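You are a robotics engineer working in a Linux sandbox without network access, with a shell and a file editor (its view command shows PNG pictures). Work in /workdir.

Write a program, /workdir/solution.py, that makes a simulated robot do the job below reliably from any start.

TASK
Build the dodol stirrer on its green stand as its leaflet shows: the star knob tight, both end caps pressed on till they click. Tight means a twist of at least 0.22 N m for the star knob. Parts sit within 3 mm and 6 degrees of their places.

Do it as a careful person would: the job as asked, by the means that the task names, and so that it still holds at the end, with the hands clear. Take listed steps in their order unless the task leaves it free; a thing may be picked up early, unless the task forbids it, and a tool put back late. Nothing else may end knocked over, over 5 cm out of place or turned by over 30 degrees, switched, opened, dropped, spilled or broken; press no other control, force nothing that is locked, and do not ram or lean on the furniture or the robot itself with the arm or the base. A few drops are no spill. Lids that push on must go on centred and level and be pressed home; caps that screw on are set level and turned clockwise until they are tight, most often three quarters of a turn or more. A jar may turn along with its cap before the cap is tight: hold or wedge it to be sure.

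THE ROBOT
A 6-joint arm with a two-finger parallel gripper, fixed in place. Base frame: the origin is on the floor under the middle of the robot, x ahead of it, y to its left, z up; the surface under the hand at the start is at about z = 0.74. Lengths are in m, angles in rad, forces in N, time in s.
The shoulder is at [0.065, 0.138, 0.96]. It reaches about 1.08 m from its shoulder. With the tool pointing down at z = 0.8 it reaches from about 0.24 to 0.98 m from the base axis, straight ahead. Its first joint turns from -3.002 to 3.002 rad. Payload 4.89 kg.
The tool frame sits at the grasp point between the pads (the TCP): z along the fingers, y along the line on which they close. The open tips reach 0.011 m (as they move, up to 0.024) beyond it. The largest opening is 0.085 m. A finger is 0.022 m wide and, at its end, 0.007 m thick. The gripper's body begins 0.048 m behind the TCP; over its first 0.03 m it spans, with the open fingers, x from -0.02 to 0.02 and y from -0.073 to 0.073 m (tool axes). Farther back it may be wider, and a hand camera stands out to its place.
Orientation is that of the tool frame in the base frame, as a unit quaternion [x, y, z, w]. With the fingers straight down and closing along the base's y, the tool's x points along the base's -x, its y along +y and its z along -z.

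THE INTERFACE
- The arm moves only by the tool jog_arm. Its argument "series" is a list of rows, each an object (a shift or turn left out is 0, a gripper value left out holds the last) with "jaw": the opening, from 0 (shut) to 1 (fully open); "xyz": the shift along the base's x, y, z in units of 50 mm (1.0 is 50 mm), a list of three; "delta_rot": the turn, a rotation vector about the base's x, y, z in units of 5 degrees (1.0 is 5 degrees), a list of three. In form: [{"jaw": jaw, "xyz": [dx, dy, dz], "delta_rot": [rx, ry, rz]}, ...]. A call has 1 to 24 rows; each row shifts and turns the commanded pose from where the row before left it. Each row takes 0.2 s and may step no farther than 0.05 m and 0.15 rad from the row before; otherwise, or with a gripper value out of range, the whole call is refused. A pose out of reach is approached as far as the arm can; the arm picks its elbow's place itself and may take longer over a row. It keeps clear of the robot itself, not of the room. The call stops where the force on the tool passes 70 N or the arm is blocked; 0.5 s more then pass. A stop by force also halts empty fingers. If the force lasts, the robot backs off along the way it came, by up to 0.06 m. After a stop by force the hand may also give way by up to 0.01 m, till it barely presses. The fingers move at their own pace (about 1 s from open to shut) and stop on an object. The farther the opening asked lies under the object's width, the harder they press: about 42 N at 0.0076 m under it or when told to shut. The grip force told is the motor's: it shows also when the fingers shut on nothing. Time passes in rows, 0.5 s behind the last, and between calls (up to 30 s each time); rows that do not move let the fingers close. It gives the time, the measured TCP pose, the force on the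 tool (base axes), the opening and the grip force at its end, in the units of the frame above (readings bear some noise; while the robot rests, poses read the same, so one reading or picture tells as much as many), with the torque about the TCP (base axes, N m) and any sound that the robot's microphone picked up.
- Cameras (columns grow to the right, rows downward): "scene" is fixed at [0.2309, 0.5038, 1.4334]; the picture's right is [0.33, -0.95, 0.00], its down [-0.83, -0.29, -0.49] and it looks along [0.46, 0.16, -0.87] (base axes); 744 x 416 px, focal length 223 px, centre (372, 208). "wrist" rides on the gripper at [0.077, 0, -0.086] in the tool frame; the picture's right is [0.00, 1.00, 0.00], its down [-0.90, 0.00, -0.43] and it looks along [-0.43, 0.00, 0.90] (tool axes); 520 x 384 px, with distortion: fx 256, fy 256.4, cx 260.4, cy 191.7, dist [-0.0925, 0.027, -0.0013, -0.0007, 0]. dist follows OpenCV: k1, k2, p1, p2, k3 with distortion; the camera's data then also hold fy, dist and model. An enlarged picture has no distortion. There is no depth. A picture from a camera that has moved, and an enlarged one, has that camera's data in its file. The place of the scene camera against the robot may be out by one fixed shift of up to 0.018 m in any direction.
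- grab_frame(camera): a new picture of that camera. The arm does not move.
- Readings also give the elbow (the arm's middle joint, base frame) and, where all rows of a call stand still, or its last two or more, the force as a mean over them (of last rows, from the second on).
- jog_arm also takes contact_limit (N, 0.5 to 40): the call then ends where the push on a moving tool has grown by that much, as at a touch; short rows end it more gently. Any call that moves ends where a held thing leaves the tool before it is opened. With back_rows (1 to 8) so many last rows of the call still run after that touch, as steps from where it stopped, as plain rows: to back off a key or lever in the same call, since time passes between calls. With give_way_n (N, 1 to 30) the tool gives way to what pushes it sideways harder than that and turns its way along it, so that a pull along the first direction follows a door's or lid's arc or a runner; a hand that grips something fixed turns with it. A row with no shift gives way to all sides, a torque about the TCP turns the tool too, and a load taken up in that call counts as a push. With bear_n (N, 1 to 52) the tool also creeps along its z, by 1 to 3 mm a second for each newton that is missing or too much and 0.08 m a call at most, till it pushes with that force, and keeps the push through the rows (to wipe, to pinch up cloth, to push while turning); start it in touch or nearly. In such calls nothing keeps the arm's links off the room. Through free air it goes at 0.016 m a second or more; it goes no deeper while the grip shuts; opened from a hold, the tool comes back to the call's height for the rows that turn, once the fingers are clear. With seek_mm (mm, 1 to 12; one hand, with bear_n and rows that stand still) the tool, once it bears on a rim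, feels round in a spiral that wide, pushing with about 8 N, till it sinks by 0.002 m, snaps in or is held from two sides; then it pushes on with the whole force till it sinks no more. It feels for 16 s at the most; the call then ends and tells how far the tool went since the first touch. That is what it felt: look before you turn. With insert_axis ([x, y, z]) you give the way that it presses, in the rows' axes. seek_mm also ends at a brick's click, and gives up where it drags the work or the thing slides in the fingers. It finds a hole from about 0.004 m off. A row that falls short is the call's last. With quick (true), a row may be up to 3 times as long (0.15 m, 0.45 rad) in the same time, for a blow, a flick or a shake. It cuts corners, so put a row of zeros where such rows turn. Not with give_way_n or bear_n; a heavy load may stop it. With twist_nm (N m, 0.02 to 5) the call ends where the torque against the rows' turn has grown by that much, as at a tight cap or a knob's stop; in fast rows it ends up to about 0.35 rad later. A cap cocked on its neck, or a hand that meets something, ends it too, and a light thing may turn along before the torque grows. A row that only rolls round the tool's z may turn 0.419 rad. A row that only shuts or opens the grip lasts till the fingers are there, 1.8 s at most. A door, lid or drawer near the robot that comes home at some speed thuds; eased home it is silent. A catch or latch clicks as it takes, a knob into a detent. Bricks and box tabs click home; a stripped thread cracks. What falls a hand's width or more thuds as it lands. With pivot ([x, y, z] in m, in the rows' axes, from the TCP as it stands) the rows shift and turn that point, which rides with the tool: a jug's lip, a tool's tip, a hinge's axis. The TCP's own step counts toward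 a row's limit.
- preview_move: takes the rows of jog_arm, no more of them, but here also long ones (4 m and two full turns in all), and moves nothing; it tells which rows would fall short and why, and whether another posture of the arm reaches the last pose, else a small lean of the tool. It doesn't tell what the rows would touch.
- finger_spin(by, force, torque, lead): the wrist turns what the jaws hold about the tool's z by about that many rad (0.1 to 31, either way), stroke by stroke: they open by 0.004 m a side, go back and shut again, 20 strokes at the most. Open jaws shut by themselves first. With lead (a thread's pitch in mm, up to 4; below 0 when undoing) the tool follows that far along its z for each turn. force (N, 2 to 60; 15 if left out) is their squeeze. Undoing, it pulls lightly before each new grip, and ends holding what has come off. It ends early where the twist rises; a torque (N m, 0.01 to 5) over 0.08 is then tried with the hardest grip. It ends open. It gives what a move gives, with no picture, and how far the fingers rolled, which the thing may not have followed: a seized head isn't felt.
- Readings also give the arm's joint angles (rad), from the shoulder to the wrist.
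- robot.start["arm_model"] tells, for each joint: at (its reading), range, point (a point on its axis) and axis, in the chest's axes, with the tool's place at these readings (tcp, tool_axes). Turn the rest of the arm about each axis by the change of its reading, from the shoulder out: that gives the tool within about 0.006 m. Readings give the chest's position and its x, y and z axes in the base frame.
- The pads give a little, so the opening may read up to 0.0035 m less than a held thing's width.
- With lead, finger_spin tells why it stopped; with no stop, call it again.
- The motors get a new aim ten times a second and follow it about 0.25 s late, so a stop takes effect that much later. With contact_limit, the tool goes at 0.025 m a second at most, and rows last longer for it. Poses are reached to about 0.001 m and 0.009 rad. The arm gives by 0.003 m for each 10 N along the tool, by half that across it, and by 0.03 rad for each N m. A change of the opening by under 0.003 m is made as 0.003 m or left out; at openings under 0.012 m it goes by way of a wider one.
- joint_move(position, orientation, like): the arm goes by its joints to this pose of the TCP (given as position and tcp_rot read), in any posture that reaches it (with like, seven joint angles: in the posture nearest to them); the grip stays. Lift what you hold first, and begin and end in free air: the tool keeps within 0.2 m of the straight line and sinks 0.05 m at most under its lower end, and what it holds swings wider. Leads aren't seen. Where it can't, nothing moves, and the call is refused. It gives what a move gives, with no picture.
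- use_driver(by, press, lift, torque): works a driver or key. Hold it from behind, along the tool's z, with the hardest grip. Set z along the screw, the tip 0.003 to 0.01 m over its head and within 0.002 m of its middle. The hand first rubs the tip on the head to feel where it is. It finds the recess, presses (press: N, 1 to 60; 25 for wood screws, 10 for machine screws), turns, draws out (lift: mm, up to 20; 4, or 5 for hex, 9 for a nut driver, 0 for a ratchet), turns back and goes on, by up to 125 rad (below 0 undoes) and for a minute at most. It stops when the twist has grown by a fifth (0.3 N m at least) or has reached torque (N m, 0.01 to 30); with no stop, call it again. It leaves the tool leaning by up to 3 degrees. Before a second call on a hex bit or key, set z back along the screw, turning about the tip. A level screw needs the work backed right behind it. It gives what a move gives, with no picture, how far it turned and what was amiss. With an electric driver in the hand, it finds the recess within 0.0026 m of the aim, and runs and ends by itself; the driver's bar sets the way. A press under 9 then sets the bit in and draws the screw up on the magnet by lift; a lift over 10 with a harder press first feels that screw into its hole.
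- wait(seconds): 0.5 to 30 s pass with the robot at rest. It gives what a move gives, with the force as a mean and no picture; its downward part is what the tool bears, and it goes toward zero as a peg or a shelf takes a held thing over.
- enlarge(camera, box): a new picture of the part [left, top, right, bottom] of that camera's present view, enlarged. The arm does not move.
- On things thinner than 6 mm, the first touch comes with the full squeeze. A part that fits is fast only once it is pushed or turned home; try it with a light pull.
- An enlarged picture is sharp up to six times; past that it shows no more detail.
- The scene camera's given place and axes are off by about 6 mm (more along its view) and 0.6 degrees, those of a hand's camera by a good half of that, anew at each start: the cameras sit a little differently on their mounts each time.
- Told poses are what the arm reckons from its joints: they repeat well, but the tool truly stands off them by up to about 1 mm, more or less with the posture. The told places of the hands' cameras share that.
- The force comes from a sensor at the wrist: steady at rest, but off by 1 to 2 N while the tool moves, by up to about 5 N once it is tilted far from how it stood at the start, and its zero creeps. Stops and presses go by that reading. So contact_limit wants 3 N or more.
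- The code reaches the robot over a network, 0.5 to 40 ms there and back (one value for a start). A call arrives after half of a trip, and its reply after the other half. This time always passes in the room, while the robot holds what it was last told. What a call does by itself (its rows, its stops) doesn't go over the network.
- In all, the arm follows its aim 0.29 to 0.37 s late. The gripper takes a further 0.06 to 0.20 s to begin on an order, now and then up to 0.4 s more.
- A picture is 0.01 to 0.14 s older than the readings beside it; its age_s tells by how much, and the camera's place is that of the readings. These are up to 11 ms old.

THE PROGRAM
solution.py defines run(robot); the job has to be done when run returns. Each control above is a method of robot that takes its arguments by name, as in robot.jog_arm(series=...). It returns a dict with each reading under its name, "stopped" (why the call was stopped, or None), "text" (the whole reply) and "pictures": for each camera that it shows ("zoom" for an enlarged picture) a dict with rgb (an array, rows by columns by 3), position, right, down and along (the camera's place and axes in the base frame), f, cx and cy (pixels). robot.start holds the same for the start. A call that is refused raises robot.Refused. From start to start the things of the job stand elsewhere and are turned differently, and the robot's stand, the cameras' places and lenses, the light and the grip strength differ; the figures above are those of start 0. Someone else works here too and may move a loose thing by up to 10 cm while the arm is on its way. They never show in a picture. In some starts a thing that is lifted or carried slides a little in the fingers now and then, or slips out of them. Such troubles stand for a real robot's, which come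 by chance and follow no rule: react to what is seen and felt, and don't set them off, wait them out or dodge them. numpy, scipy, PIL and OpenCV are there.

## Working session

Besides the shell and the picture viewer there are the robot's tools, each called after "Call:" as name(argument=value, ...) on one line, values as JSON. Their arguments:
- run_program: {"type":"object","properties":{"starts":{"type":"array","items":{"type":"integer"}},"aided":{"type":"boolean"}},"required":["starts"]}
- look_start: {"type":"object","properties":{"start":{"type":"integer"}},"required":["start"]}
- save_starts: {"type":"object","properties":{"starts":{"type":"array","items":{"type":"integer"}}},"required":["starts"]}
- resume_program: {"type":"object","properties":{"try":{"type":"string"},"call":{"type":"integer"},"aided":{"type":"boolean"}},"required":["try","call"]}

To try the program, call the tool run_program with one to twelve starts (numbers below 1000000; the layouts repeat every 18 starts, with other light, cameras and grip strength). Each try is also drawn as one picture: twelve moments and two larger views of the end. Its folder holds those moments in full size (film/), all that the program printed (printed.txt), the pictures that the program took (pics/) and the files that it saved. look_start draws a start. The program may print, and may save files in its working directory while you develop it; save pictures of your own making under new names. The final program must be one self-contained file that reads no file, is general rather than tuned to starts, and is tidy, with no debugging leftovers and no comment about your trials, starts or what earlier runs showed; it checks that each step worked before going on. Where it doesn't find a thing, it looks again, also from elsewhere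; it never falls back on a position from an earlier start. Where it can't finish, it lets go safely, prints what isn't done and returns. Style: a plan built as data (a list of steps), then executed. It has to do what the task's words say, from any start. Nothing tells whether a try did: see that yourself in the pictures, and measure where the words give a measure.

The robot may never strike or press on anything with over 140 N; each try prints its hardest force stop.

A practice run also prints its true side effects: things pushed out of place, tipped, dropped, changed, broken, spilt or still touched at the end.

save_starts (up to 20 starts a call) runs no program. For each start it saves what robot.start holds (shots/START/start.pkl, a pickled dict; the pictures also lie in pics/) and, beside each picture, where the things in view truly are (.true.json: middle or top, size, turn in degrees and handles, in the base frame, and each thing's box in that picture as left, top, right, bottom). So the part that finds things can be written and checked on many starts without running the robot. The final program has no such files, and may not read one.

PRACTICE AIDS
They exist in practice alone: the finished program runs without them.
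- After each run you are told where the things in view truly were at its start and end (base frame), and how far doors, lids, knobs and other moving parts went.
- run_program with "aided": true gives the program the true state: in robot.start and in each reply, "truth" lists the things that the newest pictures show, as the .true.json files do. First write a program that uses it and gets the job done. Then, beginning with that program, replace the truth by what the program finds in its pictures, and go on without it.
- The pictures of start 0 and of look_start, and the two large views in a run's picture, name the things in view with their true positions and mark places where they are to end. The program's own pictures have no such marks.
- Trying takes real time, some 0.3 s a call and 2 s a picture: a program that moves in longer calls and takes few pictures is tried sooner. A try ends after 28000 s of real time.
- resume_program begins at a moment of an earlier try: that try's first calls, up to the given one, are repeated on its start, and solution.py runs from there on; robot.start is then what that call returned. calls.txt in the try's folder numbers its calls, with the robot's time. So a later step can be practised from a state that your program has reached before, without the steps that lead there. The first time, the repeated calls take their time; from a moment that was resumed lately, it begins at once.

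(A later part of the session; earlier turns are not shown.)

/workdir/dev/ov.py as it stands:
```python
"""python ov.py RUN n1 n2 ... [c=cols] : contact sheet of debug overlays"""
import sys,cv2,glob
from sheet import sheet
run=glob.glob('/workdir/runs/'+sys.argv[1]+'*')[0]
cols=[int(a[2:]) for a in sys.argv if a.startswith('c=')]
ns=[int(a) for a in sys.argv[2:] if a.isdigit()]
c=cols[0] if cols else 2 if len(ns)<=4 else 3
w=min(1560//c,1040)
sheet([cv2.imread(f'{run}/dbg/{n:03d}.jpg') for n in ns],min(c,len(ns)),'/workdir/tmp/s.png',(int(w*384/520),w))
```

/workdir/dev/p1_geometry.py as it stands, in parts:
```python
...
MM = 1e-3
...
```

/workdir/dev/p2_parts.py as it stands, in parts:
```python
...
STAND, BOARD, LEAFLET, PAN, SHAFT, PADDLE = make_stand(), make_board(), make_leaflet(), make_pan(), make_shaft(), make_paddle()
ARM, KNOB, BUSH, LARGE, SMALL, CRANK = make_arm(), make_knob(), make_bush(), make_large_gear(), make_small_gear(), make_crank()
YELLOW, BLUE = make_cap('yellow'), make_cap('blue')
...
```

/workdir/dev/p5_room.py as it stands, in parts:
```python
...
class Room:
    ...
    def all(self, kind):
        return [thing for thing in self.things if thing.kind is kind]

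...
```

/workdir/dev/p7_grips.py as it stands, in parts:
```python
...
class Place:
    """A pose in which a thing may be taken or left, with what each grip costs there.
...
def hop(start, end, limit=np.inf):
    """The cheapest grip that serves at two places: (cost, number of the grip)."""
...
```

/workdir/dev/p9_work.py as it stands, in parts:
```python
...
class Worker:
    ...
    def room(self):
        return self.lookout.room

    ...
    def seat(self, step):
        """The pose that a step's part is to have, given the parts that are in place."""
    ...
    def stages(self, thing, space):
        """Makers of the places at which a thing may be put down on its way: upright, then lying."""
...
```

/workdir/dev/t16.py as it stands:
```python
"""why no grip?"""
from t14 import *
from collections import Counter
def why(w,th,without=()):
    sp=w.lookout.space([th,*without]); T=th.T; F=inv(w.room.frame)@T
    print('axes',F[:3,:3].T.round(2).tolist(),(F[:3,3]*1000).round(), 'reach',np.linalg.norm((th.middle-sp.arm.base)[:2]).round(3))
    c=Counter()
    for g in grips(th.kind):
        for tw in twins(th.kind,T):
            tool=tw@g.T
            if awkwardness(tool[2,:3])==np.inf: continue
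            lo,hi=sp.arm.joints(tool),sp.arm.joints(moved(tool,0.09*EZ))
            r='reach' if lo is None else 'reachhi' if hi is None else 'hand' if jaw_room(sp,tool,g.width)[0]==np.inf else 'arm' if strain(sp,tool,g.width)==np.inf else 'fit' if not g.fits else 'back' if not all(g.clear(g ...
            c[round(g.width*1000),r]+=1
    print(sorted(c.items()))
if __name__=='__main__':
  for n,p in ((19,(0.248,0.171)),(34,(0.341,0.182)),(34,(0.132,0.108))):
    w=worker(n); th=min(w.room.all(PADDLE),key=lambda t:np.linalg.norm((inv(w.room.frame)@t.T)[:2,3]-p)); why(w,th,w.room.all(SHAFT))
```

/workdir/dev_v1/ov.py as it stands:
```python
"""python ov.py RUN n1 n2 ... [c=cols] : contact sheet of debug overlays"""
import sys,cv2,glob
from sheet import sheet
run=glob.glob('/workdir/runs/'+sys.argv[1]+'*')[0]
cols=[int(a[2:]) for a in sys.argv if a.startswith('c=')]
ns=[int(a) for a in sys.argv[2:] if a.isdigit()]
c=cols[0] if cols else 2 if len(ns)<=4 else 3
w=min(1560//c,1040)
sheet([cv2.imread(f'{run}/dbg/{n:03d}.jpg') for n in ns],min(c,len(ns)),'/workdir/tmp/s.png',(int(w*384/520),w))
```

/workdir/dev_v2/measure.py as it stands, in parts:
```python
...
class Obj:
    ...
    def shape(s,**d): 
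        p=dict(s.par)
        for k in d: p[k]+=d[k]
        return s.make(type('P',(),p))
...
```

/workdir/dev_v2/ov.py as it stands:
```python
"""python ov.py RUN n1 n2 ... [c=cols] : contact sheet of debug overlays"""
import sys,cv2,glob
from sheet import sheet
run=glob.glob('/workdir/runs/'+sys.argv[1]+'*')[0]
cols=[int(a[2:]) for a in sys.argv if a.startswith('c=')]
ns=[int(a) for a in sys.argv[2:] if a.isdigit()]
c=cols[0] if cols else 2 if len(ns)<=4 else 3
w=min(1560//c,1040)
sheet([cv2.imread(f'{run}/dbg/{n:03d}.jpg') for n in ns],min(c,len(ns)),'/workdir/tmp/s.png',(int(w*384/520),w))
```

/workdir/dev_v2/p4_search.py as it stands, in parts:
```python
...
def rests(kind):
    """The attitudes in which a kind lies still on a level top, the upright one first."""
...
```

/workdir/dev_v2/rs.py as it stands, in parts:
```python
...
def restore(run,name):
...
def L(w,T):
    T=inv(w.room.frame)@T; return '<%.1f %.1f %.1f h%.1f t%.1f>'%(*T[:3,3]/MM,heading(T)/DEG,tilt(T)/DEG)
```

```bash
cd /workdir/dev; cat p4_search.py p5_room.py p5b_find.py
```

```text
from p3_fit import *  # DEV
from p2_parts import *  # DEV


# ---------------------------------------------------------------- searching a picture for a thing

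# A colour is a set of ramps (weights, from, to) over red less green, green less blue and lightness, all against the table's.
COLOURS = {
    'green': [((-1, 0, 0), 0.14, 0.28), ((0, 1, 0), -0.3, -0.15)],
    'yellow': [((0, 1, 0), 0.27, 0.45)],
    'red': [((1, 0, 0), 0.28, 0.42), ((1, -1, 0), 0.2, 0.35)],
    'blue': [((0, -1, 0), 0.18, 0.32)],
    'brown': [((1, -0.45, -0.12), 0.04, 0.1), ((-1, 0, 0), -0.45, -0.35), ((1, 0, 0), 0.02, 0.08)],
    'wood': [((1, 1, 0.3), 0.12, 0.25), ((1, 0, 0), 0.02, 0.07)],
    'black': [((-1, -1, 0), 0.06, 0.16), ((0, 0, -1), -0.15, 0.25), ((1, 0, 0), -0.27, -0.18), ((0, 1, 0), -0.33, -0.23)],
    'white': [((-1, -1, 0), 0.06, 0.14), ((0, 0, 1), 0.15, 0.4), ((1, 0, 0), -0.25, -0.17)],
    'grey': [((-1, -1, 0), 0.06, 0.16), ((1, 0, 0), -0.22, -0.15)],
    'mirror': [],
}


def likeness(tone, colour, table):
    """How much each pixel looks like a colour, from 0 to 1."""
    shade = (tone - table) @ np.array([[1, -1, 0], [0, 1, -1], [1 / 3, 1 / 3, 1 / 3]], np.float32).T
    like = np.full(tone.shape[:-1], 1.0 if COLOURS[colour] else 0.0, np.float32)
    for weights, low, high in COLOURS[colour]:
        like *= np.clip((shade @ np.float32(weights) - low) / (high - low), 0, 1)
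    return like


@functools.cache
def rests(kind):
    """The attitudes in which a kind lies still on a level top, the upright one first."""
    planes = ConvexHull(kind.shape.corners - kind.weight_at).equations
    planes = planes[np.argsort(-planes[:, 3])]
    plumb = -planes[:, 3:] * planes[:, :3]
    steady = (plumb @ planes[:, :3].T + planes[:, 3]).max(1) < 0.005 * MM
    downs = []
    for down in planes[steady, :3]:
        alike = np.array([apply(spin(a), down) for a in np.arange(0, 2 * np.pi, 2 * np.pi / (kind.fold or 48))])
        if all((alike @ known).max() < np.cos(12 * DEG) for known in downs):
            downs.append(down)
    return [rot(swing(down, -EZ)) for down in sorted(downs, key=lambda down: down[2])]


def template_size(kind):
    return np.clip(kind.shape.radius / (1.4 * MM), 18, 45)


@functools.cache
def attitudes(kind, which):
    """Turns to try, with the height of the middle for each: 'upright', 'resting' or 'any'."""
    step = 4.5 / template_size(kind)
    headings = lambda fold: [spin(a)[:3, :3] for a in np.linspace(0, 2 * np.pi / fold, int(2 * np.pi / fold / step) + 1, endpoint=False)]
    turns = headings(kind.fold) if kind.fold else [np.eye(3)]
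    if which == 'resting':
        turns += [H @ R for R in rests(kind)[1:] for H in headings(1)]
    if which == 'any':
        step = 0.22
        rolls = headings(kind.fold) if kind.fold else [np.eye(3)]
        turns = [rot(swing(EZ, up)) @ H for up in sphere(260) for H in rolls]
    turns = np.array(turns)
    return turns, TABLE_Z + 4 * MM - ((kind.shape.corners - kind.shape.middle) @ turns[:, 2].T).min(0)


@functools.cache
class Templates:
    """How a kind looks from all sides: points on its visible edges and on its visible paint, in its own frame."""
    SIDES = sphere(260)
    EDGE_POINTS, PAINT_POINTS = 72, 24

    def __init__(self, kind):
        self.kind = kind
        n = len(self.SIDES)
        self.ready = np.zeros(n, bool)
        self.points, self.ways = np.zeros((2, n, self.EDGE_POINTS, 3), np.float32)
        self.paint = np.zeros((n, self.PAINT_POINTS, 3), np.float32)

    def _make(self, k):
        shape, side = self.kind.shape, self.SIDES[k]
        axes = rot(swing(EZ, -side))
        away = max(0.45, 2.5 * shape.radius)
        eye = Eye(pose(axes, shape.middle + away * side), 280 * away / shape.radius, 1000, 1000)
        number, points = outline(shape, np.eye(4), eye, count=300)
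        pick = np.linspace(0, len(points) - 1, self.EDGE_POINTS).astype(int)
        self.points[k] = points[pick]
        self.ways[k] = unit(shape.edges[number[pick], 1] - shape.edges[number[pick], 0])
        spots = painted_spots(self.kind, np.eye(4), eye)
        self.paint[k] = spots[np.linspace(0, len(spots) - 1, self.PAINT_POINTS).astype(int)]
        self.ready[k] = True

    def seen_from(self, sides):
        nearest = np.argmax(sides @ self.SIDES.T, axis=1)
        for k in set(nearest[~self.ready[nearest]]):
            self._make(k)
        return self.points[nearest], self.ways[nearest], self.paint[nearest]


def painted_spots(kind, T, view, others=None):
    """Points of a thing's paint that a view shows, in the thing's frame."""
    seen = inv(view.camera) @ T
    there = apply(seen, kind.spots)
    faces = [apply(seen, kind.shape.faces), view.hidden] + ([] if others is None else [apply(inv(view.camera), others)])
    return kind.spots[view.inside(view.pixels(there)) & ~covered(there, np.concatenate(faces))]


def edge_maps(tone, bins=8):
    """For each direction across an edge: how surely such an edge lies at or next to a pixel."""
    dx, dy = (cv2.Sobel(tone, cv2.CV_32F, *d) / 8 for d in ((1, 0), (0, 1)))
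    dx, dy = (np.dstack([d.mean(2), d - d.mean(2, keepdims=True)]) for d in (dx, dy))
    xx, yy, xy = (dx * dx).sum(2), (dy * dy).sum(2), (dx * dy).sum(2)
    power = xx + yy
    strength = power / (power + 0.04 ** 2) * np.sqrt(power / (cv2.dilate(power, np.ones((3, 3))) + 1e-9))
    maps = []
    for k in range(bins):
        agree = ((xx - yy) * np.cos(2 * np.pi * k / bins) + 2 * xy * np.sin(2 * np.pi * k / bins)) / (power + 1e-9)
        found = cv2.dilate((strength * np.maximum(agree, 0) ** 2).astype(np.float32), np.ones((2, 2)))
        found = cv2.GaussianBlur(found, (0, 0), 0.7)
        maps.append(found - 0.7 * cv2.blur(found, (15, 15)))
    return np.array(maps)


def match_templates(kind, view, spot, turns, heights, slack, size, keep):
    """The best poses of a kind whose middle shows near a spot, among the turns with their middles' heights."""
    shape, camera = kind.shape, view.camera
    pixel = view.project(spot)
    zoom = size / (shape.radius * view.scale(spot))
    reach = int(np.ceil(slack / shape.radius * size / 2)) * 2
    half = int(1.7 * size) + reach + 3
    fine = int(np.ceil(1 / zoom))
    warp = np.c_[fine * zoom * np.eye(2), fine * (half + 0.5 - zoom * pixel) - 0.5]
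    tone = cv2.warpAffine(view.tone, warp, (fine * (2 * half + 1),) * 2, borderMode=cv2.BORDER_REPLICATE)
    tone = cv2.GaussianBlur(cv2.resize(tone, (2 * half + 1,) * 2, interpolation=cv2.INTER_AREA), (0, 0), 0.5)
    maps = np.concatenate([edge_maps(tone), likeness(tone, kind.colour, view.source.table)[None]])
    middles = view.on_plane(np.tile(pixel, (len(turns), 1)), heights[:, None])
    sides = np.einsum('hji,hj->hi', turns, unit(camera[:3, 3] - middles))
    points, ways, paint = Templates(kind).seen_from(sides)
    to_camera = (camera[:3, :3].T @ turns).transpose(0, 2, 1)
    origin = apply(inv(camera), middles)[:, None]
    flat = lambda local: (view.pixels((local - shape.middle) @ to_camera + origin) - pixel) * zoom
    at = flat(points)
    along = flat(points + 1e-3 * ways) - at
    layer = np.round(np.arctan2(along[..., 0], -along[..., 1]) / np.pi * 8).astype(int) % 8
    layer = np.c_[layer, np.full(paint.shape[:2], 8)]
    at = np.clip(np.round(np.concatenate([at, flat(paint)], 1)).astype(int), reach + 1 - half, half - reach - 1) + half
    weight = np.r_[np.full(points.shape[1], 1 / points.shape[1]), np.full(paint.shape[1], 0.4 / paint.shape[1])].astype(np.float32)
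    windows = np.lib.stride_tricks.sliding_window_view(maps, (2 * reach + 1,) * 2, (1, 2))
    scores, shifts = [], []
    for h in range(len(turns)):
        total = weight @ windows[layer[h], at[h, :, 1] - reach, at[h, :, 0] - reach].reshape(len(weight), -1)
        best = total.argmax()
        scores.append(total[best])
        shifts.append(divmod(best, 2 * reach + 1)[::-1])
    found = []
    for h in np.argsort(scores)[::-1][:30 * keep]:
        middle = view.on_plane(pixel + (np.array(shifts[h]) - reach) / zoom, heights[h])
        T = pose(turns[h], middle - turns[h] @ shape.middle)
        if all(apart(kind, T, other) > 0.3 * shape.radius for other in found):
            found.append(T)
        if len(found) == keep:
            break
    return found


def apart(kind, A, B):
    """How far the farthest corner of a thing moves between two poses, turns that don't show aside."""
    B = nearest_twin(kind, B, A)
    corners = kind.shape.corners[::len(kind.shape.corners) // 24 + 1]
    return np.linalg.norm(apply(A, corners) - apply(B, corners), axis=1).max()


def nearest_twin(kind, T, like):
    """Of the poses that look the same as T, the one nearest to another."""
    turn = heading(inv(T) @ like)
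    period = 2 * np.pi / kind.fold if kind.fold else 1e-9
    return T @ spin(turn - wrap(turn, period))


def matches(kind, T, views, spread, others=None, count=260):
    """The edges near a thing's outline in each view that shows it, with the spread in pixels."""
    middle = apply(T, kind.shape.middle)
    for view in views:
        visible = outline(kind.shape, T, view, others, count) if view.takes_in(middle, kind.shape.radius) else [[]]
        if len(visible[0]) > 5:
            width = max(spread * view.scale(middle), 0.9)
            yield view, Match(kind.shape, T, view, visible, int(2.2 * width + 2)), width


def solve(terms, doubt, drift=0.0):
    """The step that lays outlines on their edges. `doubt` is each unknown's spread, `drift` how far it has gone already."""
    firm = 1 / np.asarray(doubt) ** 2
    step = np.zeros(len(firm))
    for _ in range(5):
        H, g = np.diag(firm), -firm * (step + drift)
        for match, J, width in terms:
            off, weight = match.pull(J @ step, width)
            weight = 0.2 * match.trust * weight / width ** 2
            H, g = H + (J.T * weight) @ J, g + J.T @ (weight * off)
        step = step + np.linalg.solve(H, g)
    return step


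FREE = np.array([0.25, 0.25, 0.25, 0.02, 0.02, 0.006])
UPRIGHT = np.array([1e-6, 1e-6, 0.25, 0.02, 0.02, 0.006])
ON_LEVEL = np.array([1e-6, 1e-6, 0.25, 0.02, 0.02, 1e-6])


def refine(kind, T, views, spreads, doubt=FREE, others=None, count=260, frame=None):
    """Fits a pose to the edges in the views; gives the pose and the share of its outline that was found.

    `doubt` tells how far it may turn about and shift along the axes of `frame`, by default the base's axes at its middle.
    """
    about = apply(T, kind.shape.middle) if frame is None else frame[:3, 3]
    axes = np.eye(6) if frame is None else np.kron(np.eye(2), frame[:3, :3])
    drift = np.zeros(6)
    for spread in spreads:
        terms = [(match, match.by_body(about) @ axes, width) for _, match, width in matches(kind, T, views, spread * MM, others, count)]
        if not terms:
            return T, 0.0
        step = solve(terms, doubt, drift)
        turn, way = (axes @ step).reshape(2, 3)
        T, about, drift = moved(turned(T, turn, about), way), about + way, drift + step
    return T, np.concatenate([match.support(J @ step, width) for match, J, width in terms]).mean()


def best_fit(kind, guesses, views, spreads, doubt, others=None, frame=None):
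    """Fits from several first guesses and gives the best result; the first guess is preferred a little."""
    rough = [refine(kind, T, views, spreads[:2], doubt, others, 130, frame) for T in guesses]
    order = np.argsort([-support - 0.03 * (k == 0) for k, (_, support) in enumerate(rough)])
    return max((refine(kind, guesses[k], views, spreads, doubt, others, frame=frame) for k in order[:3]), key=lambda fit: fit[1])


def calibrate(things, views, cameras, spreads, room):
    """Corrects the cameras' mounts, and the places of things that stand level, until the views agree."""
    doubt = np.r_[np.tile([0.02] * 3 + [0.01] * 3, len(cameras)), np.tile(ON_LEVEL, len(things))]
    for spread in spreads:
        terms = []
        for k, thing in enumerate(things, len(cameras)):
            for view, match, width in matches(thing.kind, thing.T, views, spread * MM, room.faces_round(thing), 400):
                J = np.zeros((len(match.points), len(doubt) // 6, 6))
                J[:, k] = match.by_body(thing.middle)
                J[:, cameras.index(view.source)] = match.by_mount()
                terms.append((match, J.reshape(len(J), -1), width))
        steps = solve(terms, doubt).reshape(-1, 6)
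        for camera, step in zip(cameras, steps):
            camera.mount = camera.mount @ pose(rot(step[:3]), step[3:])
        for thing, step in zip(things, steps[len(cameras):]):
            thing.T = moved(turned(thing.T, step[:3], thing.middle), step[3:])
from p4_search import *  # DEV


# ---------------------------------------------------------------- what stands on the table

UNSEEN_HEIGHT = 0.17
GRAIN = 0.05 * MM


class Thing:
    def __init__(self, kind, T, views=()):
        self.kind, self.T, self.views = kind, T, list(views)
        self.fitted = self.level = self.sure = False
        self.score, self.mishaps = 0.0, 0
        self._relief = None, None

    @property
    def loose(self):
        return not self.fitted and self.kind not in (STAND, BOARD, LEAFLET)

    @property
    def middle(self):
        return apply(self.T, self.kind.shape.middle)

    @property
    def faces(self):
        return apply(self.T, self.kind.shape.faces)

    def relief(self, grid):
        """The thing's top as a patch of the room's height map: (first cell, heights)."""
        placed = grid @ self.T
        if not np.array_equal(placed, self._relief[0]):
            self._relief = placed, top_heights(apply(placed, self.kind.shape.faces) / MM)
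        return self._relief[1]


def top_heights(faces):
    first = np.floor(faces[..., :2].min((0, 1))).astype(int) - 1
    faces = faces - np.r_[first, 0]
    heights = np.zeros(np.ceil(faces[..., :2].max((0, 1))).astype(int)[::-1] + 2, np.float32)
    normals = unit(np.cross(faces[:, 1] - faces[:, 0], faces[:, 2] - faces[:, 0]))
    for face, normal in zip(faces[normals[:, 2] > 0.01], normals[normals[:, 2] > 0.01]):
        low, high = np.floor(face.min(0)).astype(int), np.ceil(face.max(0)).astype(int) + 1
        patch = heights[low[1]:high[1], low[0]:high[0]]
        mask = cv2.fillConvexPoly(np.zeros(patch.shape, np.uint8), (16 * (face[:, :2] - low[:2])).astype(np.int32), 1, shift=4)
        x, y = np.arange(low[0], high[0]) - face[0, 0], np.arange(low[1], high[1])[:, None] - face[0, 1]
        plane = face[0, 2] - (normal[0] * x + normal[1] * y) / normal[2]
        np.maximum(patch, mask * np.clip(plane, face[:, 2].min(), face[:, 2].max()), out=patch)
    return first, (heights * (MM / GRAIN)).astype(np.int16)


class Room:
    """The table and its things. The table's frame is the stand's: x towards the side wall, y towards the back wall.

    Until they are seen, the walls are taken to be close and the whole table to be covered with tall things.
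    """

    def __init__(self, stand, things):
        self.stand, self.things = stand, things
        self.side, self.back, self.front = 0.51, 0.33, -0.38
        self.unseen_height = UNSEEN_HEIGHT

    @property
    def frame(self):
        return spin(heading(self.stand.T), (*self.stand.T[:2, 3], TABLE_Z))

    def all(self, kind):
        return [thing for thing in self.things if thing.kind is kind]

    def one(self, kind):
        return self.all(kind)[0]

    def but(self, *things):
        return [thing for thing in self.things if thing not in things]

    def holders(self):
        """The poses of paddles that stand in the board's holders."""
        return [board.T @ H for board in self.all(BOARD) for H in HOLDERS]

    def faces_round(self, thing):
        return self.faces_near(thing.middle, thing.kind.shape.radius, [thing])

    def faces_near(self, point, radius, without=()):
        """The faces of the things that could hide something near a point."""
        near = [thing.faces for thing in self.things
                if thing not in without and np.linalg.norm(thing.middle - point) < radius + thing.kind.shape.radius + 0.1]
        return np.concatenate(near + [np.zeros((0, 3, 3))])


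class Space:
    """Tells how much room some things leave around the hand and the arm: a height map, widened by several margins (mm)."""
    MARGINS = (1, 2, 4, 7, 12)
    CORNER, CELLS = (-0.75, -0.6), (1100, 1450)
    BALL = sphere(44)[sphere(44)[:, 2] < 0.15]

    def __init__(self, room, things, arm=None, unseen_height=0.0):
        self.room, self.arm = room, arm
        self.grid = inv(room.frame @ shift(*self.CORNER))
        self.heights = np.zeros(self.CELLS, np.int16)
        self.heights[int((-0.4 - self.CORNER[1]) / MM):] = unseen_height / GRAIN
        if unseen_height and not room.all(LEAFLET):
            self.heights[int((0.15 - self.CORNER[1]) / MM):] = 0.28 / GRAIN
        for thing in things:
            (x, y), patch = thing.relief(self.grid)
            cells = self.heights[max(y, 0):max(y + patch.shape[0], 0), max(x, 0):max(x + patch.shape[1], 0)]
            np.maximum(cells, patch[max(-y, 0):, max(-x, 0):][:cells.shape[0], :cells.shape[1]], out=cells)

    def widened(self):
        maps = [self.heights]
        for more, form in zip(np.diff((0, *self.MARGINS)), (cv2.MORPH_CROSS, cv2.MORPH_RECT) + (cv2.MORPH_ELLIPSE,) * 3):
            maps.append(cv2.dilate(maps[-1], cv2.getStructuringElement(form, (2 * int(more) + 1,) * 2)))
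        return [heights.ravel() for heights in maps[1:]]

    def cells(self, points):
        at = apply(self.grid / MM, points)
        x, y = (np.clip(at[..., k] + 0.5, 0, self.CELLS[1 - k] - 1).astype(int) for k in (0, 1))
        return y * self.CELLS[1] + x, at

    def ground(self, points):
        return self.heights.ravel()[self.cells(points)[0]] * GRAIN + TABLE_Z

    def gap(self, points, above=0.0):
        """The margin in mm that the points keep sideways from everything that reaches up to `above` mm under them."""
        cells, at = self.cells(points)
        wall = min((self.room.side - self.CORNER[0]) / MM - at[:, 0].max(), (self.room.back - self.CORNER[1]) / MM - at[:, 1].max())
        levels = (at[:, 2] - above) * (MM / GRAIN)
        for margin, heights in zip(self.MARGINS[::-1], self.widened[::-1]):
            touching = levels <= heights[cells]
            if not touching.any():
                return min(margin, wall - 2)
            cells, levels = cells[touching], levels[touching]
        return min(0, wall - 2)

    def hand_gap(self, T, opening, above=0.8):
        hand = Hand.at(opening)
        tips = self.gap(apply(T, hand.tip_points), above)
        return tips if tips <= 0 else min(tips, self.gap(apply(T, hand.back_points), above + 3))

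    def arm_gap(self, q):
        centres, radii = self.arm.balls(q)
        return self.gap((centres[:, None] + (radii[:, None, None] + 2 * MM) * self.BALL).reshape(-1, 3), 8)
from p5_room import *  # DEV


# ---------------------------------------------------------------- finding things

def unexplained(view, room, colour):
    """Where a view shows a colour (for mirroring steel: sharp edges) that no known thing accounts for."""
    to_camera = inv(view.camera)
    if colour == 'mirror':
        steps = [cv2.Sobel(view.tone, cv2.CV_32F, *d) / 8 for d in ((1, 0), (0, 1))]
        found = np.clip(np.hypot(*(np.abs(step).max(2) for step in steps)) / 0.03 - 0.7, 0, 1)
    else:
        found = likeness(view.tone, colour, view.source.table)
    mask = view.shadow(view.hidden)
    blind = mask.copy()
    for thing in room.things:
        if thing.kind is LEAFLET or thing.kind.colour == colour or colour == 'mirror':
            shadow = view.shadow(apply(to_camera, thing.faces))
            if thing.kind is LEAFLET:
                blind |= shadow
            elif thing.kind is BOARD and colour == 'mirror':
                shadow[:] = 0
                edges = view.project(apply(thing.T, BOARD.shape.edges[:, :2]))
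                cv2.polylines(shadow, list(edges.round().astype(np.int32)), False, 1, 3)
            mask |= shadow
    grown = cv2.dilate(mask, np.ones((int(8 * MM * view.f / 0.5) | 1,) * 2, np.uint8))
    return found * (1 - grown), 1 - blind.astype(np.float32)


def likely_spots(kind, views, room, count, region):
    """The places on the table where a kind's colour shows most; `region` is a grid of points 3 mm apart."""
    paint = kind.spots.mean(0)
    size = np.linalg.norm((kind.spots - paint)[:, :2], axis=1).mean() / (3 * MM)
    points = region + min(paint[2] + 4 * MM, 0.035) * EZ
    total, seen = np.zeros((2, *region.shape[:2]), np.float32)
    for view in views:
        values, inside = view.sample(np.dstack(unexplained(view, room, kind.colour)), points)
        total += values[..., 0] * inside
        seen += values[..., 1] * inside
    share = total / (seen + 0.5)
    share = cv2.GaussianBlur(share, (0, 0), 0.7 * size) - 0.6 * cv2.GaussianBlur(share, (0, 0), 2 * size)
    spots = []
    while len(spots) < count and share.max() > 0.015:
        row, column = np.unravel_index(share.argmax(), share.shape)
        spots.append(points[row, column])
        cv2.circle(share, (int(column), int(row)), int(1.7 * size + 2), 0, -1)
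    return spots


def paint_share(kind, T, views, others=None):
    """How much of a thing's visible paint has its colour in the views."""
    shares = [[1.0]]
    for view in views if COLOURS[kind.colour] else ():
        spots = painted_spots(kind, T, view, others)
        if len(spots):
            shares.append(likeness(view.sample(view.tone, apply(T, spots)[None])[0], kind.colour, view.source.table)[0])
    return np.concatenate(shares).mean()


def credibility(kind, T, support, views, others):
    """A score for a fitted pose that is over 0.5 for a sure one."""
    sunk = TABLE_Z - apply(T, kind.shape.corners)[:, 2].min()
    shown, bare = (np.array([len(outline(kind.shape, T, view, faces, 100)[0]) for view in views]) for faces in (others, None))
    return (support - 0.3 * (1 - paint_share(kind, T, views, others)) + 0.03 * (tilt(T) < 5 * DEG) - 30 * max(sunk - 2 * MM, 0)
            - 0.4 * max(1 - shown.sum() / 40, 0) - 0.8 * max(0.65 - shown.sum() / (bare.sum() + 1), 0))


def sighting(kind, spot, views, room, which, slack=None):
    """The pose that best explains what the views show near a spot, with its score."""
    radius = kind.shape.radius
    if slack is None:
        slack = np.linalg.norm((kind.spots.mean(0) - kind.shape.middle)[:2]) + 0.45 * radius + 4 * MM
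    others = room.faces_near(spot, radius + slack)
    views = [view for view in views if view.takes_in(spot, radius)]

    def clearness(view):
        ring = apply(inv(view.camera), spot + 0.6 * radius * sphere(24)[:12])
        open_to = view.inside(view.pixels(ring)) & ~covered(ring, np.concatenate([view.hidden, apply(inv(view.camera), others)]))
        return open_to.mean() ** 2 * view.scale(spot) * unit(view.camera[:3, 3] - spot)[2]

    views = sorted(views, key=clearness, reverse=True)[:4]
    size = template_size(kind) if which != 'any' else min(template_size(kind), 24)
    starts = []
    for view in views[:2]:
        for T in match_templates(kind, view, spot, *attitudes(kind, which), slack, size, 6 if which == 'any' else 4):
            if all(apart(kind, T, other) > 0.1 * radius for other in starts):
                starts.append(T)
    doubt = UPRIGHT if which == 'upright' else FREE
    coarse = max(2.2 * radius / size / MM, 2.0)
    rough = [refine(kind, T, views[:3], [coarse, 0.6 * coarse], doubt, None, 120) for T in starts]
    best = -1, None
    for T, _ in sorted(rough, key=lambda fit: -fit[1])[:3]:
        T, support = refine(kind, T, views, [0.5 * coarse, 1.0, 0.8], doubt, others)
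        best = max(best, (credibility(kind, T, support, views, others), T), key=lambda entry: entry[0])
    return best


def find(kind, views, room, region, count=1, refuted=()):
    """Looks for things of a kind that the room doesn't hold yet; gives (score, pose) for each, the best first.

    Places where a closer look has shown no such thing are passed over.
    """
    def new(middle, poses):
        return all(np.linalg.norm(apply(T, kind.shape.middle) - middle) > 0.5 * kind.shape.radius for T in poses)

    def look(spot, which):
        score, T = sighting(kind, spot, views, room, which)
        return score if T is not None and new(apply(T, kind.shape.middle), refuted) else -1, T, spot

    first = 'upright' if kind in (STAND, BOARD, PAN) else 'resting'
    seen = [look(spot, first) for spot in likely_spots(kind, views, room, count + 4 + len(refuted), region)]
    seen.sort(key=lambda entry: -entry[0])
    for k, (score, T, spot) in enumerate(seen):
        if first == 'resting' and (k < count and (score < 0.6 or tilt(T) > 5 * DEG) or seen[:count][-1][0] < 0.45):
            seen[k] = max(seen[k], look(spot, 'any'), key=lambda entry: entry[0])
    found = []
    for score, T, _ in sorted(seen, key=lambda entry: -entry[0]):
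        if score > 0.27 and new(apply(T, kind.shape.middle), [other for _, other in found]):
            found.append((score, T))
    return found[:count]


def table_grid(frame, x_span, y_span):
    x, y = np.meshgrid(np.arange(*x_span, 3 * MM), np.arange(*y_span, 3 * MM))
    return apply(frame, np.stack([x, y, 0 * x], -1))


def table_tone(views, frame):
    """The colour that the bare table has in the views."""
    points = table_grid(frame, (-0.3, 0.45), (-0.42, -0.2))[::3, ::3]
    return np.median(np.concatenate([tone[inside] for tone, inside in (view.sample(view.tone, points) for view in views)]), axis=0)


def table_edge(views, frame, span, strip):
    """How far along a frame's x the brown table gives way to the yellow wall."""
    points = table_grid(frame, span, strip)
    total = count = 0
    for view in views:
        tone, inside = view.sample(view.tone, points)
        yellow = np.clip((tone - view.source.table) @ np.float32([-1, 2, -1]), -0.05, 0.15)
        both = inside[:, 3:] & inside[:, :-3]
        total, count = total + ((yellow[:, 3:] - yellow[:, :-3]) * both).sum(0), count + both.sum(0)
    return span[0] + 3 * MM * (1.5 + np.argmax(total / (count + 50)))


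def find_leaflet(views, frame):
    """The pose behind the stand at which the card's rim is whiter than what lies just outside it."""
    low, high = LEAFLET.shape.corners[:, 0].max(), rot([-29.5 * DEG, 0, 0]) @ EZ
    rim = lambda out: np.r_[np.linspace(-low * EX, low * EX, 16) - out * high,
                            np.concatenate([np.linspace(0.02 * high, 0.28 * high, 10) + side * (low + out) * EX for side in (-1, 1)])]
    places = table_grid(frame, (-0.25, 0.2), (0.1, 0.22)).reshape(-1, 1, 3)
    best = -np.inf, None
    for turn in heading(frame) + np.arange(-8, 9) * DEG:
        score = 0
        for view in views:
            blue = view.tone[..., 2]
            (inner, seen), (outer, too) = (view.sample(blue, places + apply(spin(turn), rim(out))) for out in (-4 * MM, 4 * MM))
            score = score + (np.clip(inner - outer, -0.3, 0.5) * seen * too).sum(1)
        best = max(best, (score.max(), spin(turn, places[score.argmax(), 0])), key=lambda entry: entry[0])
    return best[1]
```

```bash
cd /workdir/dev; python ov.py 013_start30 14 195 > /dev/null; cat > t20.py <<'E'
from rs import *
from t16 import why
import sys
def go(run,name,kind):
    w=restore(run,name); th=[t for t in w.room.all(kind) if t.loose][0]; step=[s for s in w.plan if s.kind is kind and not s.thing][0]
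    print(run,name,L(w,th.T)); why(w,th)
    space=w.lookout.space([th]); start=Place(kind,th.T,space); st=w.stages(th,space)
    goal = Place(step.kind, w.seat(step), space, 0, step.rests * MM, 500 if step.kind is KNOB else 2, step.entry * MM)
    for k,s in enumerate(st):
        P=s()
        print(' stage',k,[ (L(w,p.T),round(hop(start,p)[0],1),round(hop(p,goal)[0],1)) for p in P])
    return w,th,step
if __name__=='__main__':
    go('013_start30','trouble4',YELLOW); go('013_start32','trouble4',BUSH); go('013_start18','trouble7',SHAFT)
E
python t20.py
```

```text
013_start30 trouble4 <-119.4 -226.7 16.0 h-148.0 t180.0>
axes [[-1.0, -0.08, 0.0], [-0.08, 1.0, 0.0], [-0.0, 0.0, -1.0]] [-119. -227.   16.] reach 0.523
[((18, 'arm'), 14), ((18, 'hand'), 3303), ((18, 'ok'), 2822), ((18, 'reach'), 449), ((18, 'reachhi'), 108)]
 stage 0 [('<-105.0 -200.0 0.0 h44.9 t0.0>', inf, np.float64(0.7)), ('<-105.0 -200.0 0.0 h44.9 t0.0>', inf, np.float64(0.7)), ('<-105.0 -200.0 0.0 h44.9 t0.0>', inf, np.float64(0.7)), ('<-246.0 -146.0 0.0 h44.9 t0.0>', inf, np.float64(0.7)), ('<-246.0 -146.0 0.0 h44.9 t0.0>', inf, np.float64(0.7)), ('<-246.0 -146.0 0.0 h44.9 t0.0>', inf, np.float64(0.7))]
 stage 1 [('<-108.1 -192.6 8.8 h44.9 t89.6>', inf, np.float64(5.4)), ('<-112.4 -196.9 8.8 h89.9 t89.6>', inf, np.float64(4.0)), ('<-112.4 -203.1 8.8 h134.9 t89.6>', inf, np.float64(7.7)), ('<-108.1 -207.4 8.8 h179.9 t89.6>', inf, np.float64(6.7)), ('<-101.9 -207.4 8.8 h-135.1 t89.6>', inf, np.float64(4.1)), ('<-97.6 -203.1 8.8 h-90.1 t89.6>', inf, np.float64(4.0)), ('<-97.6 -196.9 8.8 h-45.1 t89.6>', inf, np.float64(4.0)), ('<-101.9 -192.6 8.8 h-0.1 t89.6>', inf, np.float64(5.3)), ('<-249.1 -138.6 8.8 h44.9 t89.6>', inf, np.float64(6.6)), ('<-253.4 -142.9 8.8 h89.9 t89.6>', inf, np.float64(5.2)), ('<-253.4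 -149.1 8.8 h134.9 t89.6>', inf, np.float64(6.6)), ('<-249.1 -153.4 8.8 h179.9 t89.6>', inf, np.float64(4.1)), ('<-242.9 -153.4 8.8 h-135.1 t89.6>', inf, np.float64(6.6)), ('<-238.6 -149.1 8.8 h-90.1 t89.6>', inf, np.float64(5.5)), ('<-238.6 -142.9 8.8 h-45.1 t89.6>', inf, np.float64(4.0)), ('<-242.9 -138.6 8.8 h-0.1 t89.6>', inf, np.float64(5.3))]
013_start32 trouble4 <436.3 -280.8 23.0 h180.0 t180.0>
axes [[0.62, -0.78, -0.0], [-0.78, -0.62, -0.0], [0.0, 0.0, -1.0]] [ 436. -281.   23.] reach 0.526
[((32, 'arm'), 27), ((32, 'hand'), 5546), ((32, 'ok'), 670), ((32, 'reach'), 551), ((32, 'reachhi'), 46)]
 stage 0 [('<-108.0 -206.0 0.0 h45.0 t0.0>', inf, np.float64(0.6)), ('<105.0 -209.0 0.0 h45.0 t0.0>', inf, np.float64(0.5))]
 stage 1 [('<-98.4 -210.0 8.8 h45.0 t64.6>', inf, np.float64(1.7)), ('<-98.4 -202.0 8.8 h90.0 t64.6>', inf, np.float64(1.6)), ('<-104.0 -196.4 8.8 h135.0 t64.6>', inf, np.float64(2.1)), ('<-112.0 -196.4 8.8 h180.0 t64.6>', inf, np.float64(2.1)), ('<-117.6 -202.0 8.8 h-135.0 t64.6>', inf, np.float64(1.6)), ('<-117.6 -210.0 8.8 h-90.0 t64.6>', inf, np.float64(3.5)), ('<-112.0 -215.6 8.8 h-45.0 t64.6>', inf, np.float64(3.5)), ('<-104.0 -215.6 8.8 h-0.0 t64.6>', inf, np.float64(2.0)), ('<114.6 -213.0 8.8 h45.0 t64.6>', inf, np.float64(3.0)), ('<114.6 -205.0 8.8 h90.0 t64.6>', inf, np.float64(1.6)), ('<109.0 -199.4 8.8 h135.0 t64.6>', inf, np.float64(2.1)), ('<101.0 -199.4 8.8 h180.0 t64.6>', inf, np.float64(2.1)), ('<95.4 -205.0 8.8 h-135.0 t64.6>', inf, np.float64(2.1)), ('<95.4 -213.0 8.8 h-90.0 t64.6>', inf, np.float64(1.6)), ('<101.0 -218.6 8.8 h-45.0 t64.6>', inf, np.float64(2.5)), ('<109.0 -218.6 8.8 h-0.0 t64.6>', inf, np.float64(3.5))]
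013_start18 trouble7 <305.1 211.3 8.6 h-77.1 t51.8>
axes [[0.14, -0.6, 0.79], [0.97, 0.22, -0.0], [-0.18, 0.77, 0.62]] [305. 211.   9.] reach 0.963
[((12, 'arm'), 172), ((12, 'back'), 60), ((12, 'fit'), 220), ((12, 'hand'), 160), ((12, 'ok'), 24), ((12, 'reach'), 1414), ((12, 'reachhi'), 14)]
 stage 0 [('<-270.0 -104.0 0.0 h44.9 t0.0>', inf, np.float64(0.4)), ('<-270.0 -104.0 0.0 h134.9 t0.0>', inf, np.float64(0.4)), ('<-270.0 -104.0 0.0 h-135.1 t0.0>', inf, np.float64(0.4)), ('<-270.0 -104.0 0.0 h-45.1 t0.0>', inf, np.float64(0.4)), ('<-333.0 -263.0 0.0 h44.9 t0.0>', inf, np.float64(0.4)), ('<-333.0 -263.0 0.0 h134.9 t0.0>', inf, np.float64(0.3)), ('<-333.0 -263.0 0.0 h-135.1 t0.0>', inf, np.float64(0.4)), ('<-333.0 -263.0 0.0 h-45.1 t0.0>', inf, np.float64(0.3))]
 stage 1 [('<-334.3 -86.7 62.0 h44.9 t114.2>', inf, inf), ('<-327.7 -137.2 62.0 h89.9 t114.2>', inf, inf), ('<-287.3 -168.3 62.0 h134.9 t114.2>', inf, inf), ('<-236.8 -161.7 62.0 h179.9 t114.2>', inf, inf), ('<-205.7 -121.3 62.0 h-135.1 t114.2>', inf, inf), ('<-212.3 -70.8 62.0 h-90.1 t114.2>', inf, inf), ('<-252.7 -39.7 62.0 h-45.1 t114.2>', inf, inf), ('<-303.2 -46.3 62.0 h-0.1 t114.2>', inf, inf), ('<-397.3 -245.7 62.0 h44.9 t114.2>', inf, inf), ('<-390.7 -296.2 62.0 h89.9 t114.2>', inf, inf), ('<-350.3 -327.3 62.0 h134.9 t114.2>', inf, inf), ('<-299.8 -320.7 62.0 h179.9 t114.2>', inf, inf), ('<-268.7 -280.3 62.0 h-135.1 t114.2>', inf, inf), ('<-275.3 -229.8 62.0 h-90.1 t114.2>', inf, inf), ('<-315.7 -198.7 62.0 h-45.1 t114.2>', inf, inf), ('<-366.2 -205.3 62.0 h-0.1 t114.2>', inf, inf)]
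```

View /workdir/tmp/s.png

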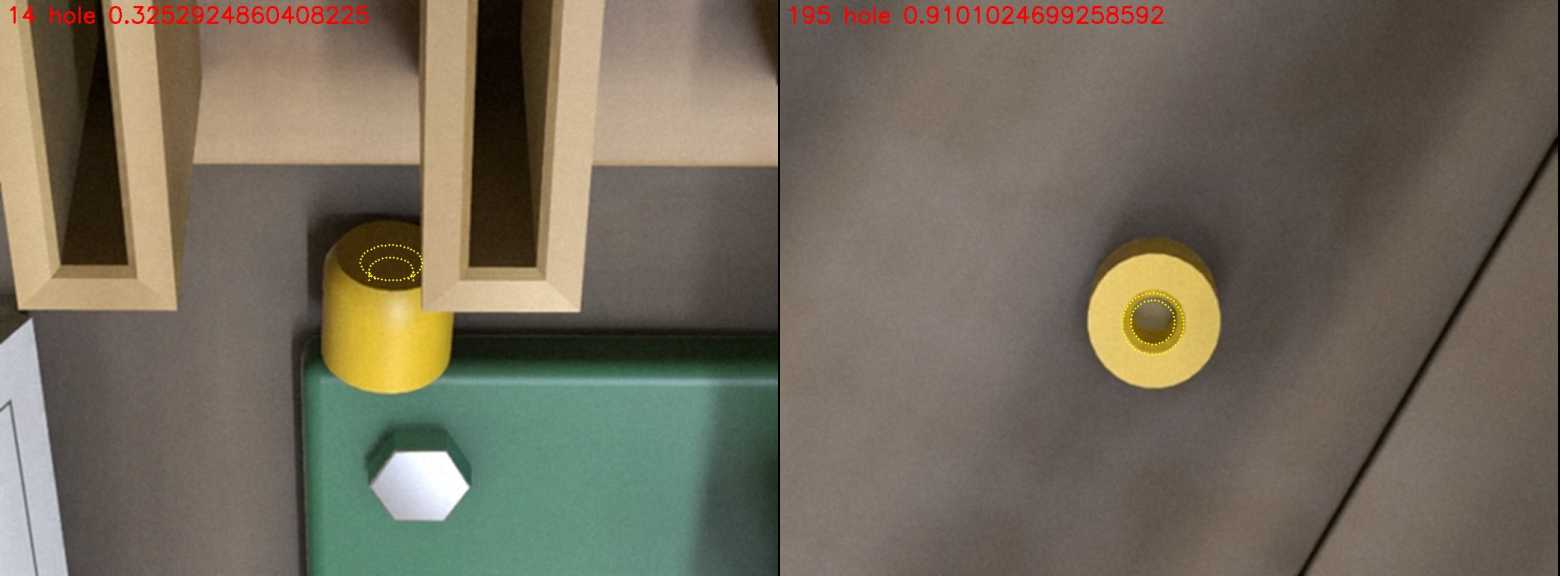

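```bash
cd /workdir/dev; grep -h " hole " ../runs/01[1-3]*/log.txt | awk '{print $3,$4}' | sort -n | uniq | tr '\n' ';'; echo; cat > t21.py <<'E'
from rs import *
for k in (PAN,SHAFT,PADDLE,ARM,KNOB,BUSH,LARGE,SMALL,CRANK,YELLOW):
    out=[]
    for R in rests(k):
        P=(k.shape.corners-k.weight_at)@R.T; h=-P[:,2].min(); feet=P[P[:,2]<-h+0.3*MM][:,:2]
        try: m=-ConvexHull(feet).equations[:,2].max()
        except Exception: m=0
        out.append('t%.0f/az%.0f h%.0f m%.0f'%(np.degrees(np.arccos(R[2,2])),np.degrees(np.arctan2(R[2,1],R[2,0])),h/MM,np.degrees(np.arctan2(m,h))))
    print(k.name,out)
E
python t21.py; cat p1_geometry.py | sed -n 1,110p
```

```text
0.0 0.98;0.01 1;0.011 1;0.016 1;0.02 0.98;0.034 0.98;0.037 0.98;0.041 0.98;0.047 0.98;0.33 -0.57;0.76 -0.57;0.91 0.98;
pan ['t0/az0 h36 m65', 't71/az11 h86 m4', 't71/az176 h86 m4', 't71/az161 h86 m4', 't71/az146 h86 m4', 't71/az34 h86 m4', 't180/az180 h36 m71']
paddle shaft ['t0/az0 h55 m11', 't34/az-60 h52 m4', 't52/az-120 h43 m25', 't114/az120 h39 m30', 't127/az60 h57 m6', 't180/az180 h91 m1']
paddle ['t0/az0 h41 m1', 't84/az-90 h7 m53', 't85/az0 h24 m13', 't180/az180 h23 m16']
gear arm ['t0/az0 h9 m68', 't90/az-90 h22 m11', 't90/az90 h22 m11', 't90/az0 h102 m2', 't90/az180 h104 m2', 't104/az-90 h22 m3', 't104/az90 h22 m3', 't137/az0 h73 m7', 't147/az180 h61 m9']
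star knob ['t0/az0 h17 m30', 't61/az-30 h17 m16', 't90/az90 h18 m8', 't180/az180 h10 m57']
brass bush ['t0/az0 h14 m32', 't65/az-67 h15 m7', 't90/az67 h16 m5', 't180/az180 h9 m62']
large gear ['t0/az0 h6 m82', 't90/az-122 h44 m3', 't90/az122 h44 m3', 't90/az-45 h44 m3', 't90/az-84 h44 m3', 't90/az84 h44 m3', 't90/az-71 h44 m3', 't90/az-109 h44 m3', 't180/az180 h16 m40']
small gear ['t0/az0 h21 m34', 't102/az-45 h17 m10', 't104/az-15 h17 m9', 't104/az-75 h17 m9', 't104/az180 h17 m1', 't180/az180 h37 m11']
crank ['t0/az0 h9 m52', 't89/az95 h12 m34', 't89/az-95 h12 m34', 't89/az180 h37 m10', 't90/az0 h40 m6', 't151/az0 h24 m19']
yellow end cap ['t0/az0 h8 m48', 't90/az68 h9 m7', 't135/az158 h11 m1', 't180/az180 h8 m37']
"""Builds the dodol stirrer on its green stand, following the leaflet."""
import contextlib
import dataclasses
import functools
import itertools
import re

import cv2
import numpy as np
from scipy.spatial import ConvexHull
from scipy.spatial.transform import Rotation

MM = 1e-3
DEG = np.pi / 180
EX, EY, EZ = np.eye(3)


# ---------------------------------------------------------------- rigid motions

def unit(v):
    v = np.asarray(v, float)
    return v / (np.linalg.norm(v, axis=-1, keepdims=True) + 1e-12)


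def rot(vector):
    return Rotation.from_rotvec(np.array(vector, float)).as_matrix()


def rotvec(R):
    return Rotation.from_matrix(R[:3, :3]).as_rotvec()


def pose(R=None, p=(0, 0, 0)):
    T = np.eye(4)
    if R is not None:
        T[:3, :3] = R
    T[:3, 3] = p
    return T


def shift(x=0.0, y=0.0, z=0.0):
    return pose(None, (x, y, z))


def spin(angle, p=(0, 0, 0)):
    """A turn about z, placed at p."""
    c, s = np.cos(angle), np.sin(angle)
    return pose(np.array([[c, -s, 0], [s, c, 0], [0, 0, 1]]), p)


def inv(T):
    return pose(T[:3, :3].T, -T[:3, :3].T @ T[:3, 3])


def apply(T, points):
    return np.asarray(points) @ T[:3, :3].T + T[:3, 3]


def moved(T, by):
    return pose(T[:3, :3], T[:3, 3] + by)


def turned(T, vector, about):
    """T turned by a rotation vector about a point."""
    R = rot(vector)
    return pose(R, about - R @ about) @ T


def between(A, B, s):
    turn = rotvec(B[:3, :3] @ A[:3, :3].T)
    return pose(rot(s * turn) @ A[:3, :3], (1 - s) * A[:3, 3] + s * B[:3, 3])


def heading(T):
    return np.arctan2(T[1, 0] - T[0, 1], T[0, 0] + T[1, 1])


def tilt(T):
    return np.arccos(np.clip(T[2, 2], -1, 1))


def wrap(angle, period=2 * np.pi):
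    return (angle + period / 2) % period - period / 2


def angle_between(A, B):
    return np.linalg.norm(rotvec(B[:3, :3] @ A[:3, :3].T))


def swing(a, b):
    """The shortest rotation vector that takes direction a to direction b."""
    axis = np.cross(a, b)
    sine = np.linalg.norm(axis)
    return unit(axis if sine > 1e-7 else np.cross(a, np.eye(3)[np.argmin(np.abs(a))])) * np.arctan2(sine, np.dot(a, b))


def bearing(angle):
    return np.array([np.cos(angle), np.sin(angle), 0.0])


def sphere(count):
    """Directions spread evenly."""
    k = np.arange(count) + 0.5
    z = 1 - 2 * k / count
    return np.c_[np.sqrt(1 - z * z) * np.cos(2.39996 * k), np.sqrt(1 - z * z) * np.sin(2.39996 * k), z]


# ---------------------------------------------------------------- solids (sizes in mm)

def circle(r, n=24):
```

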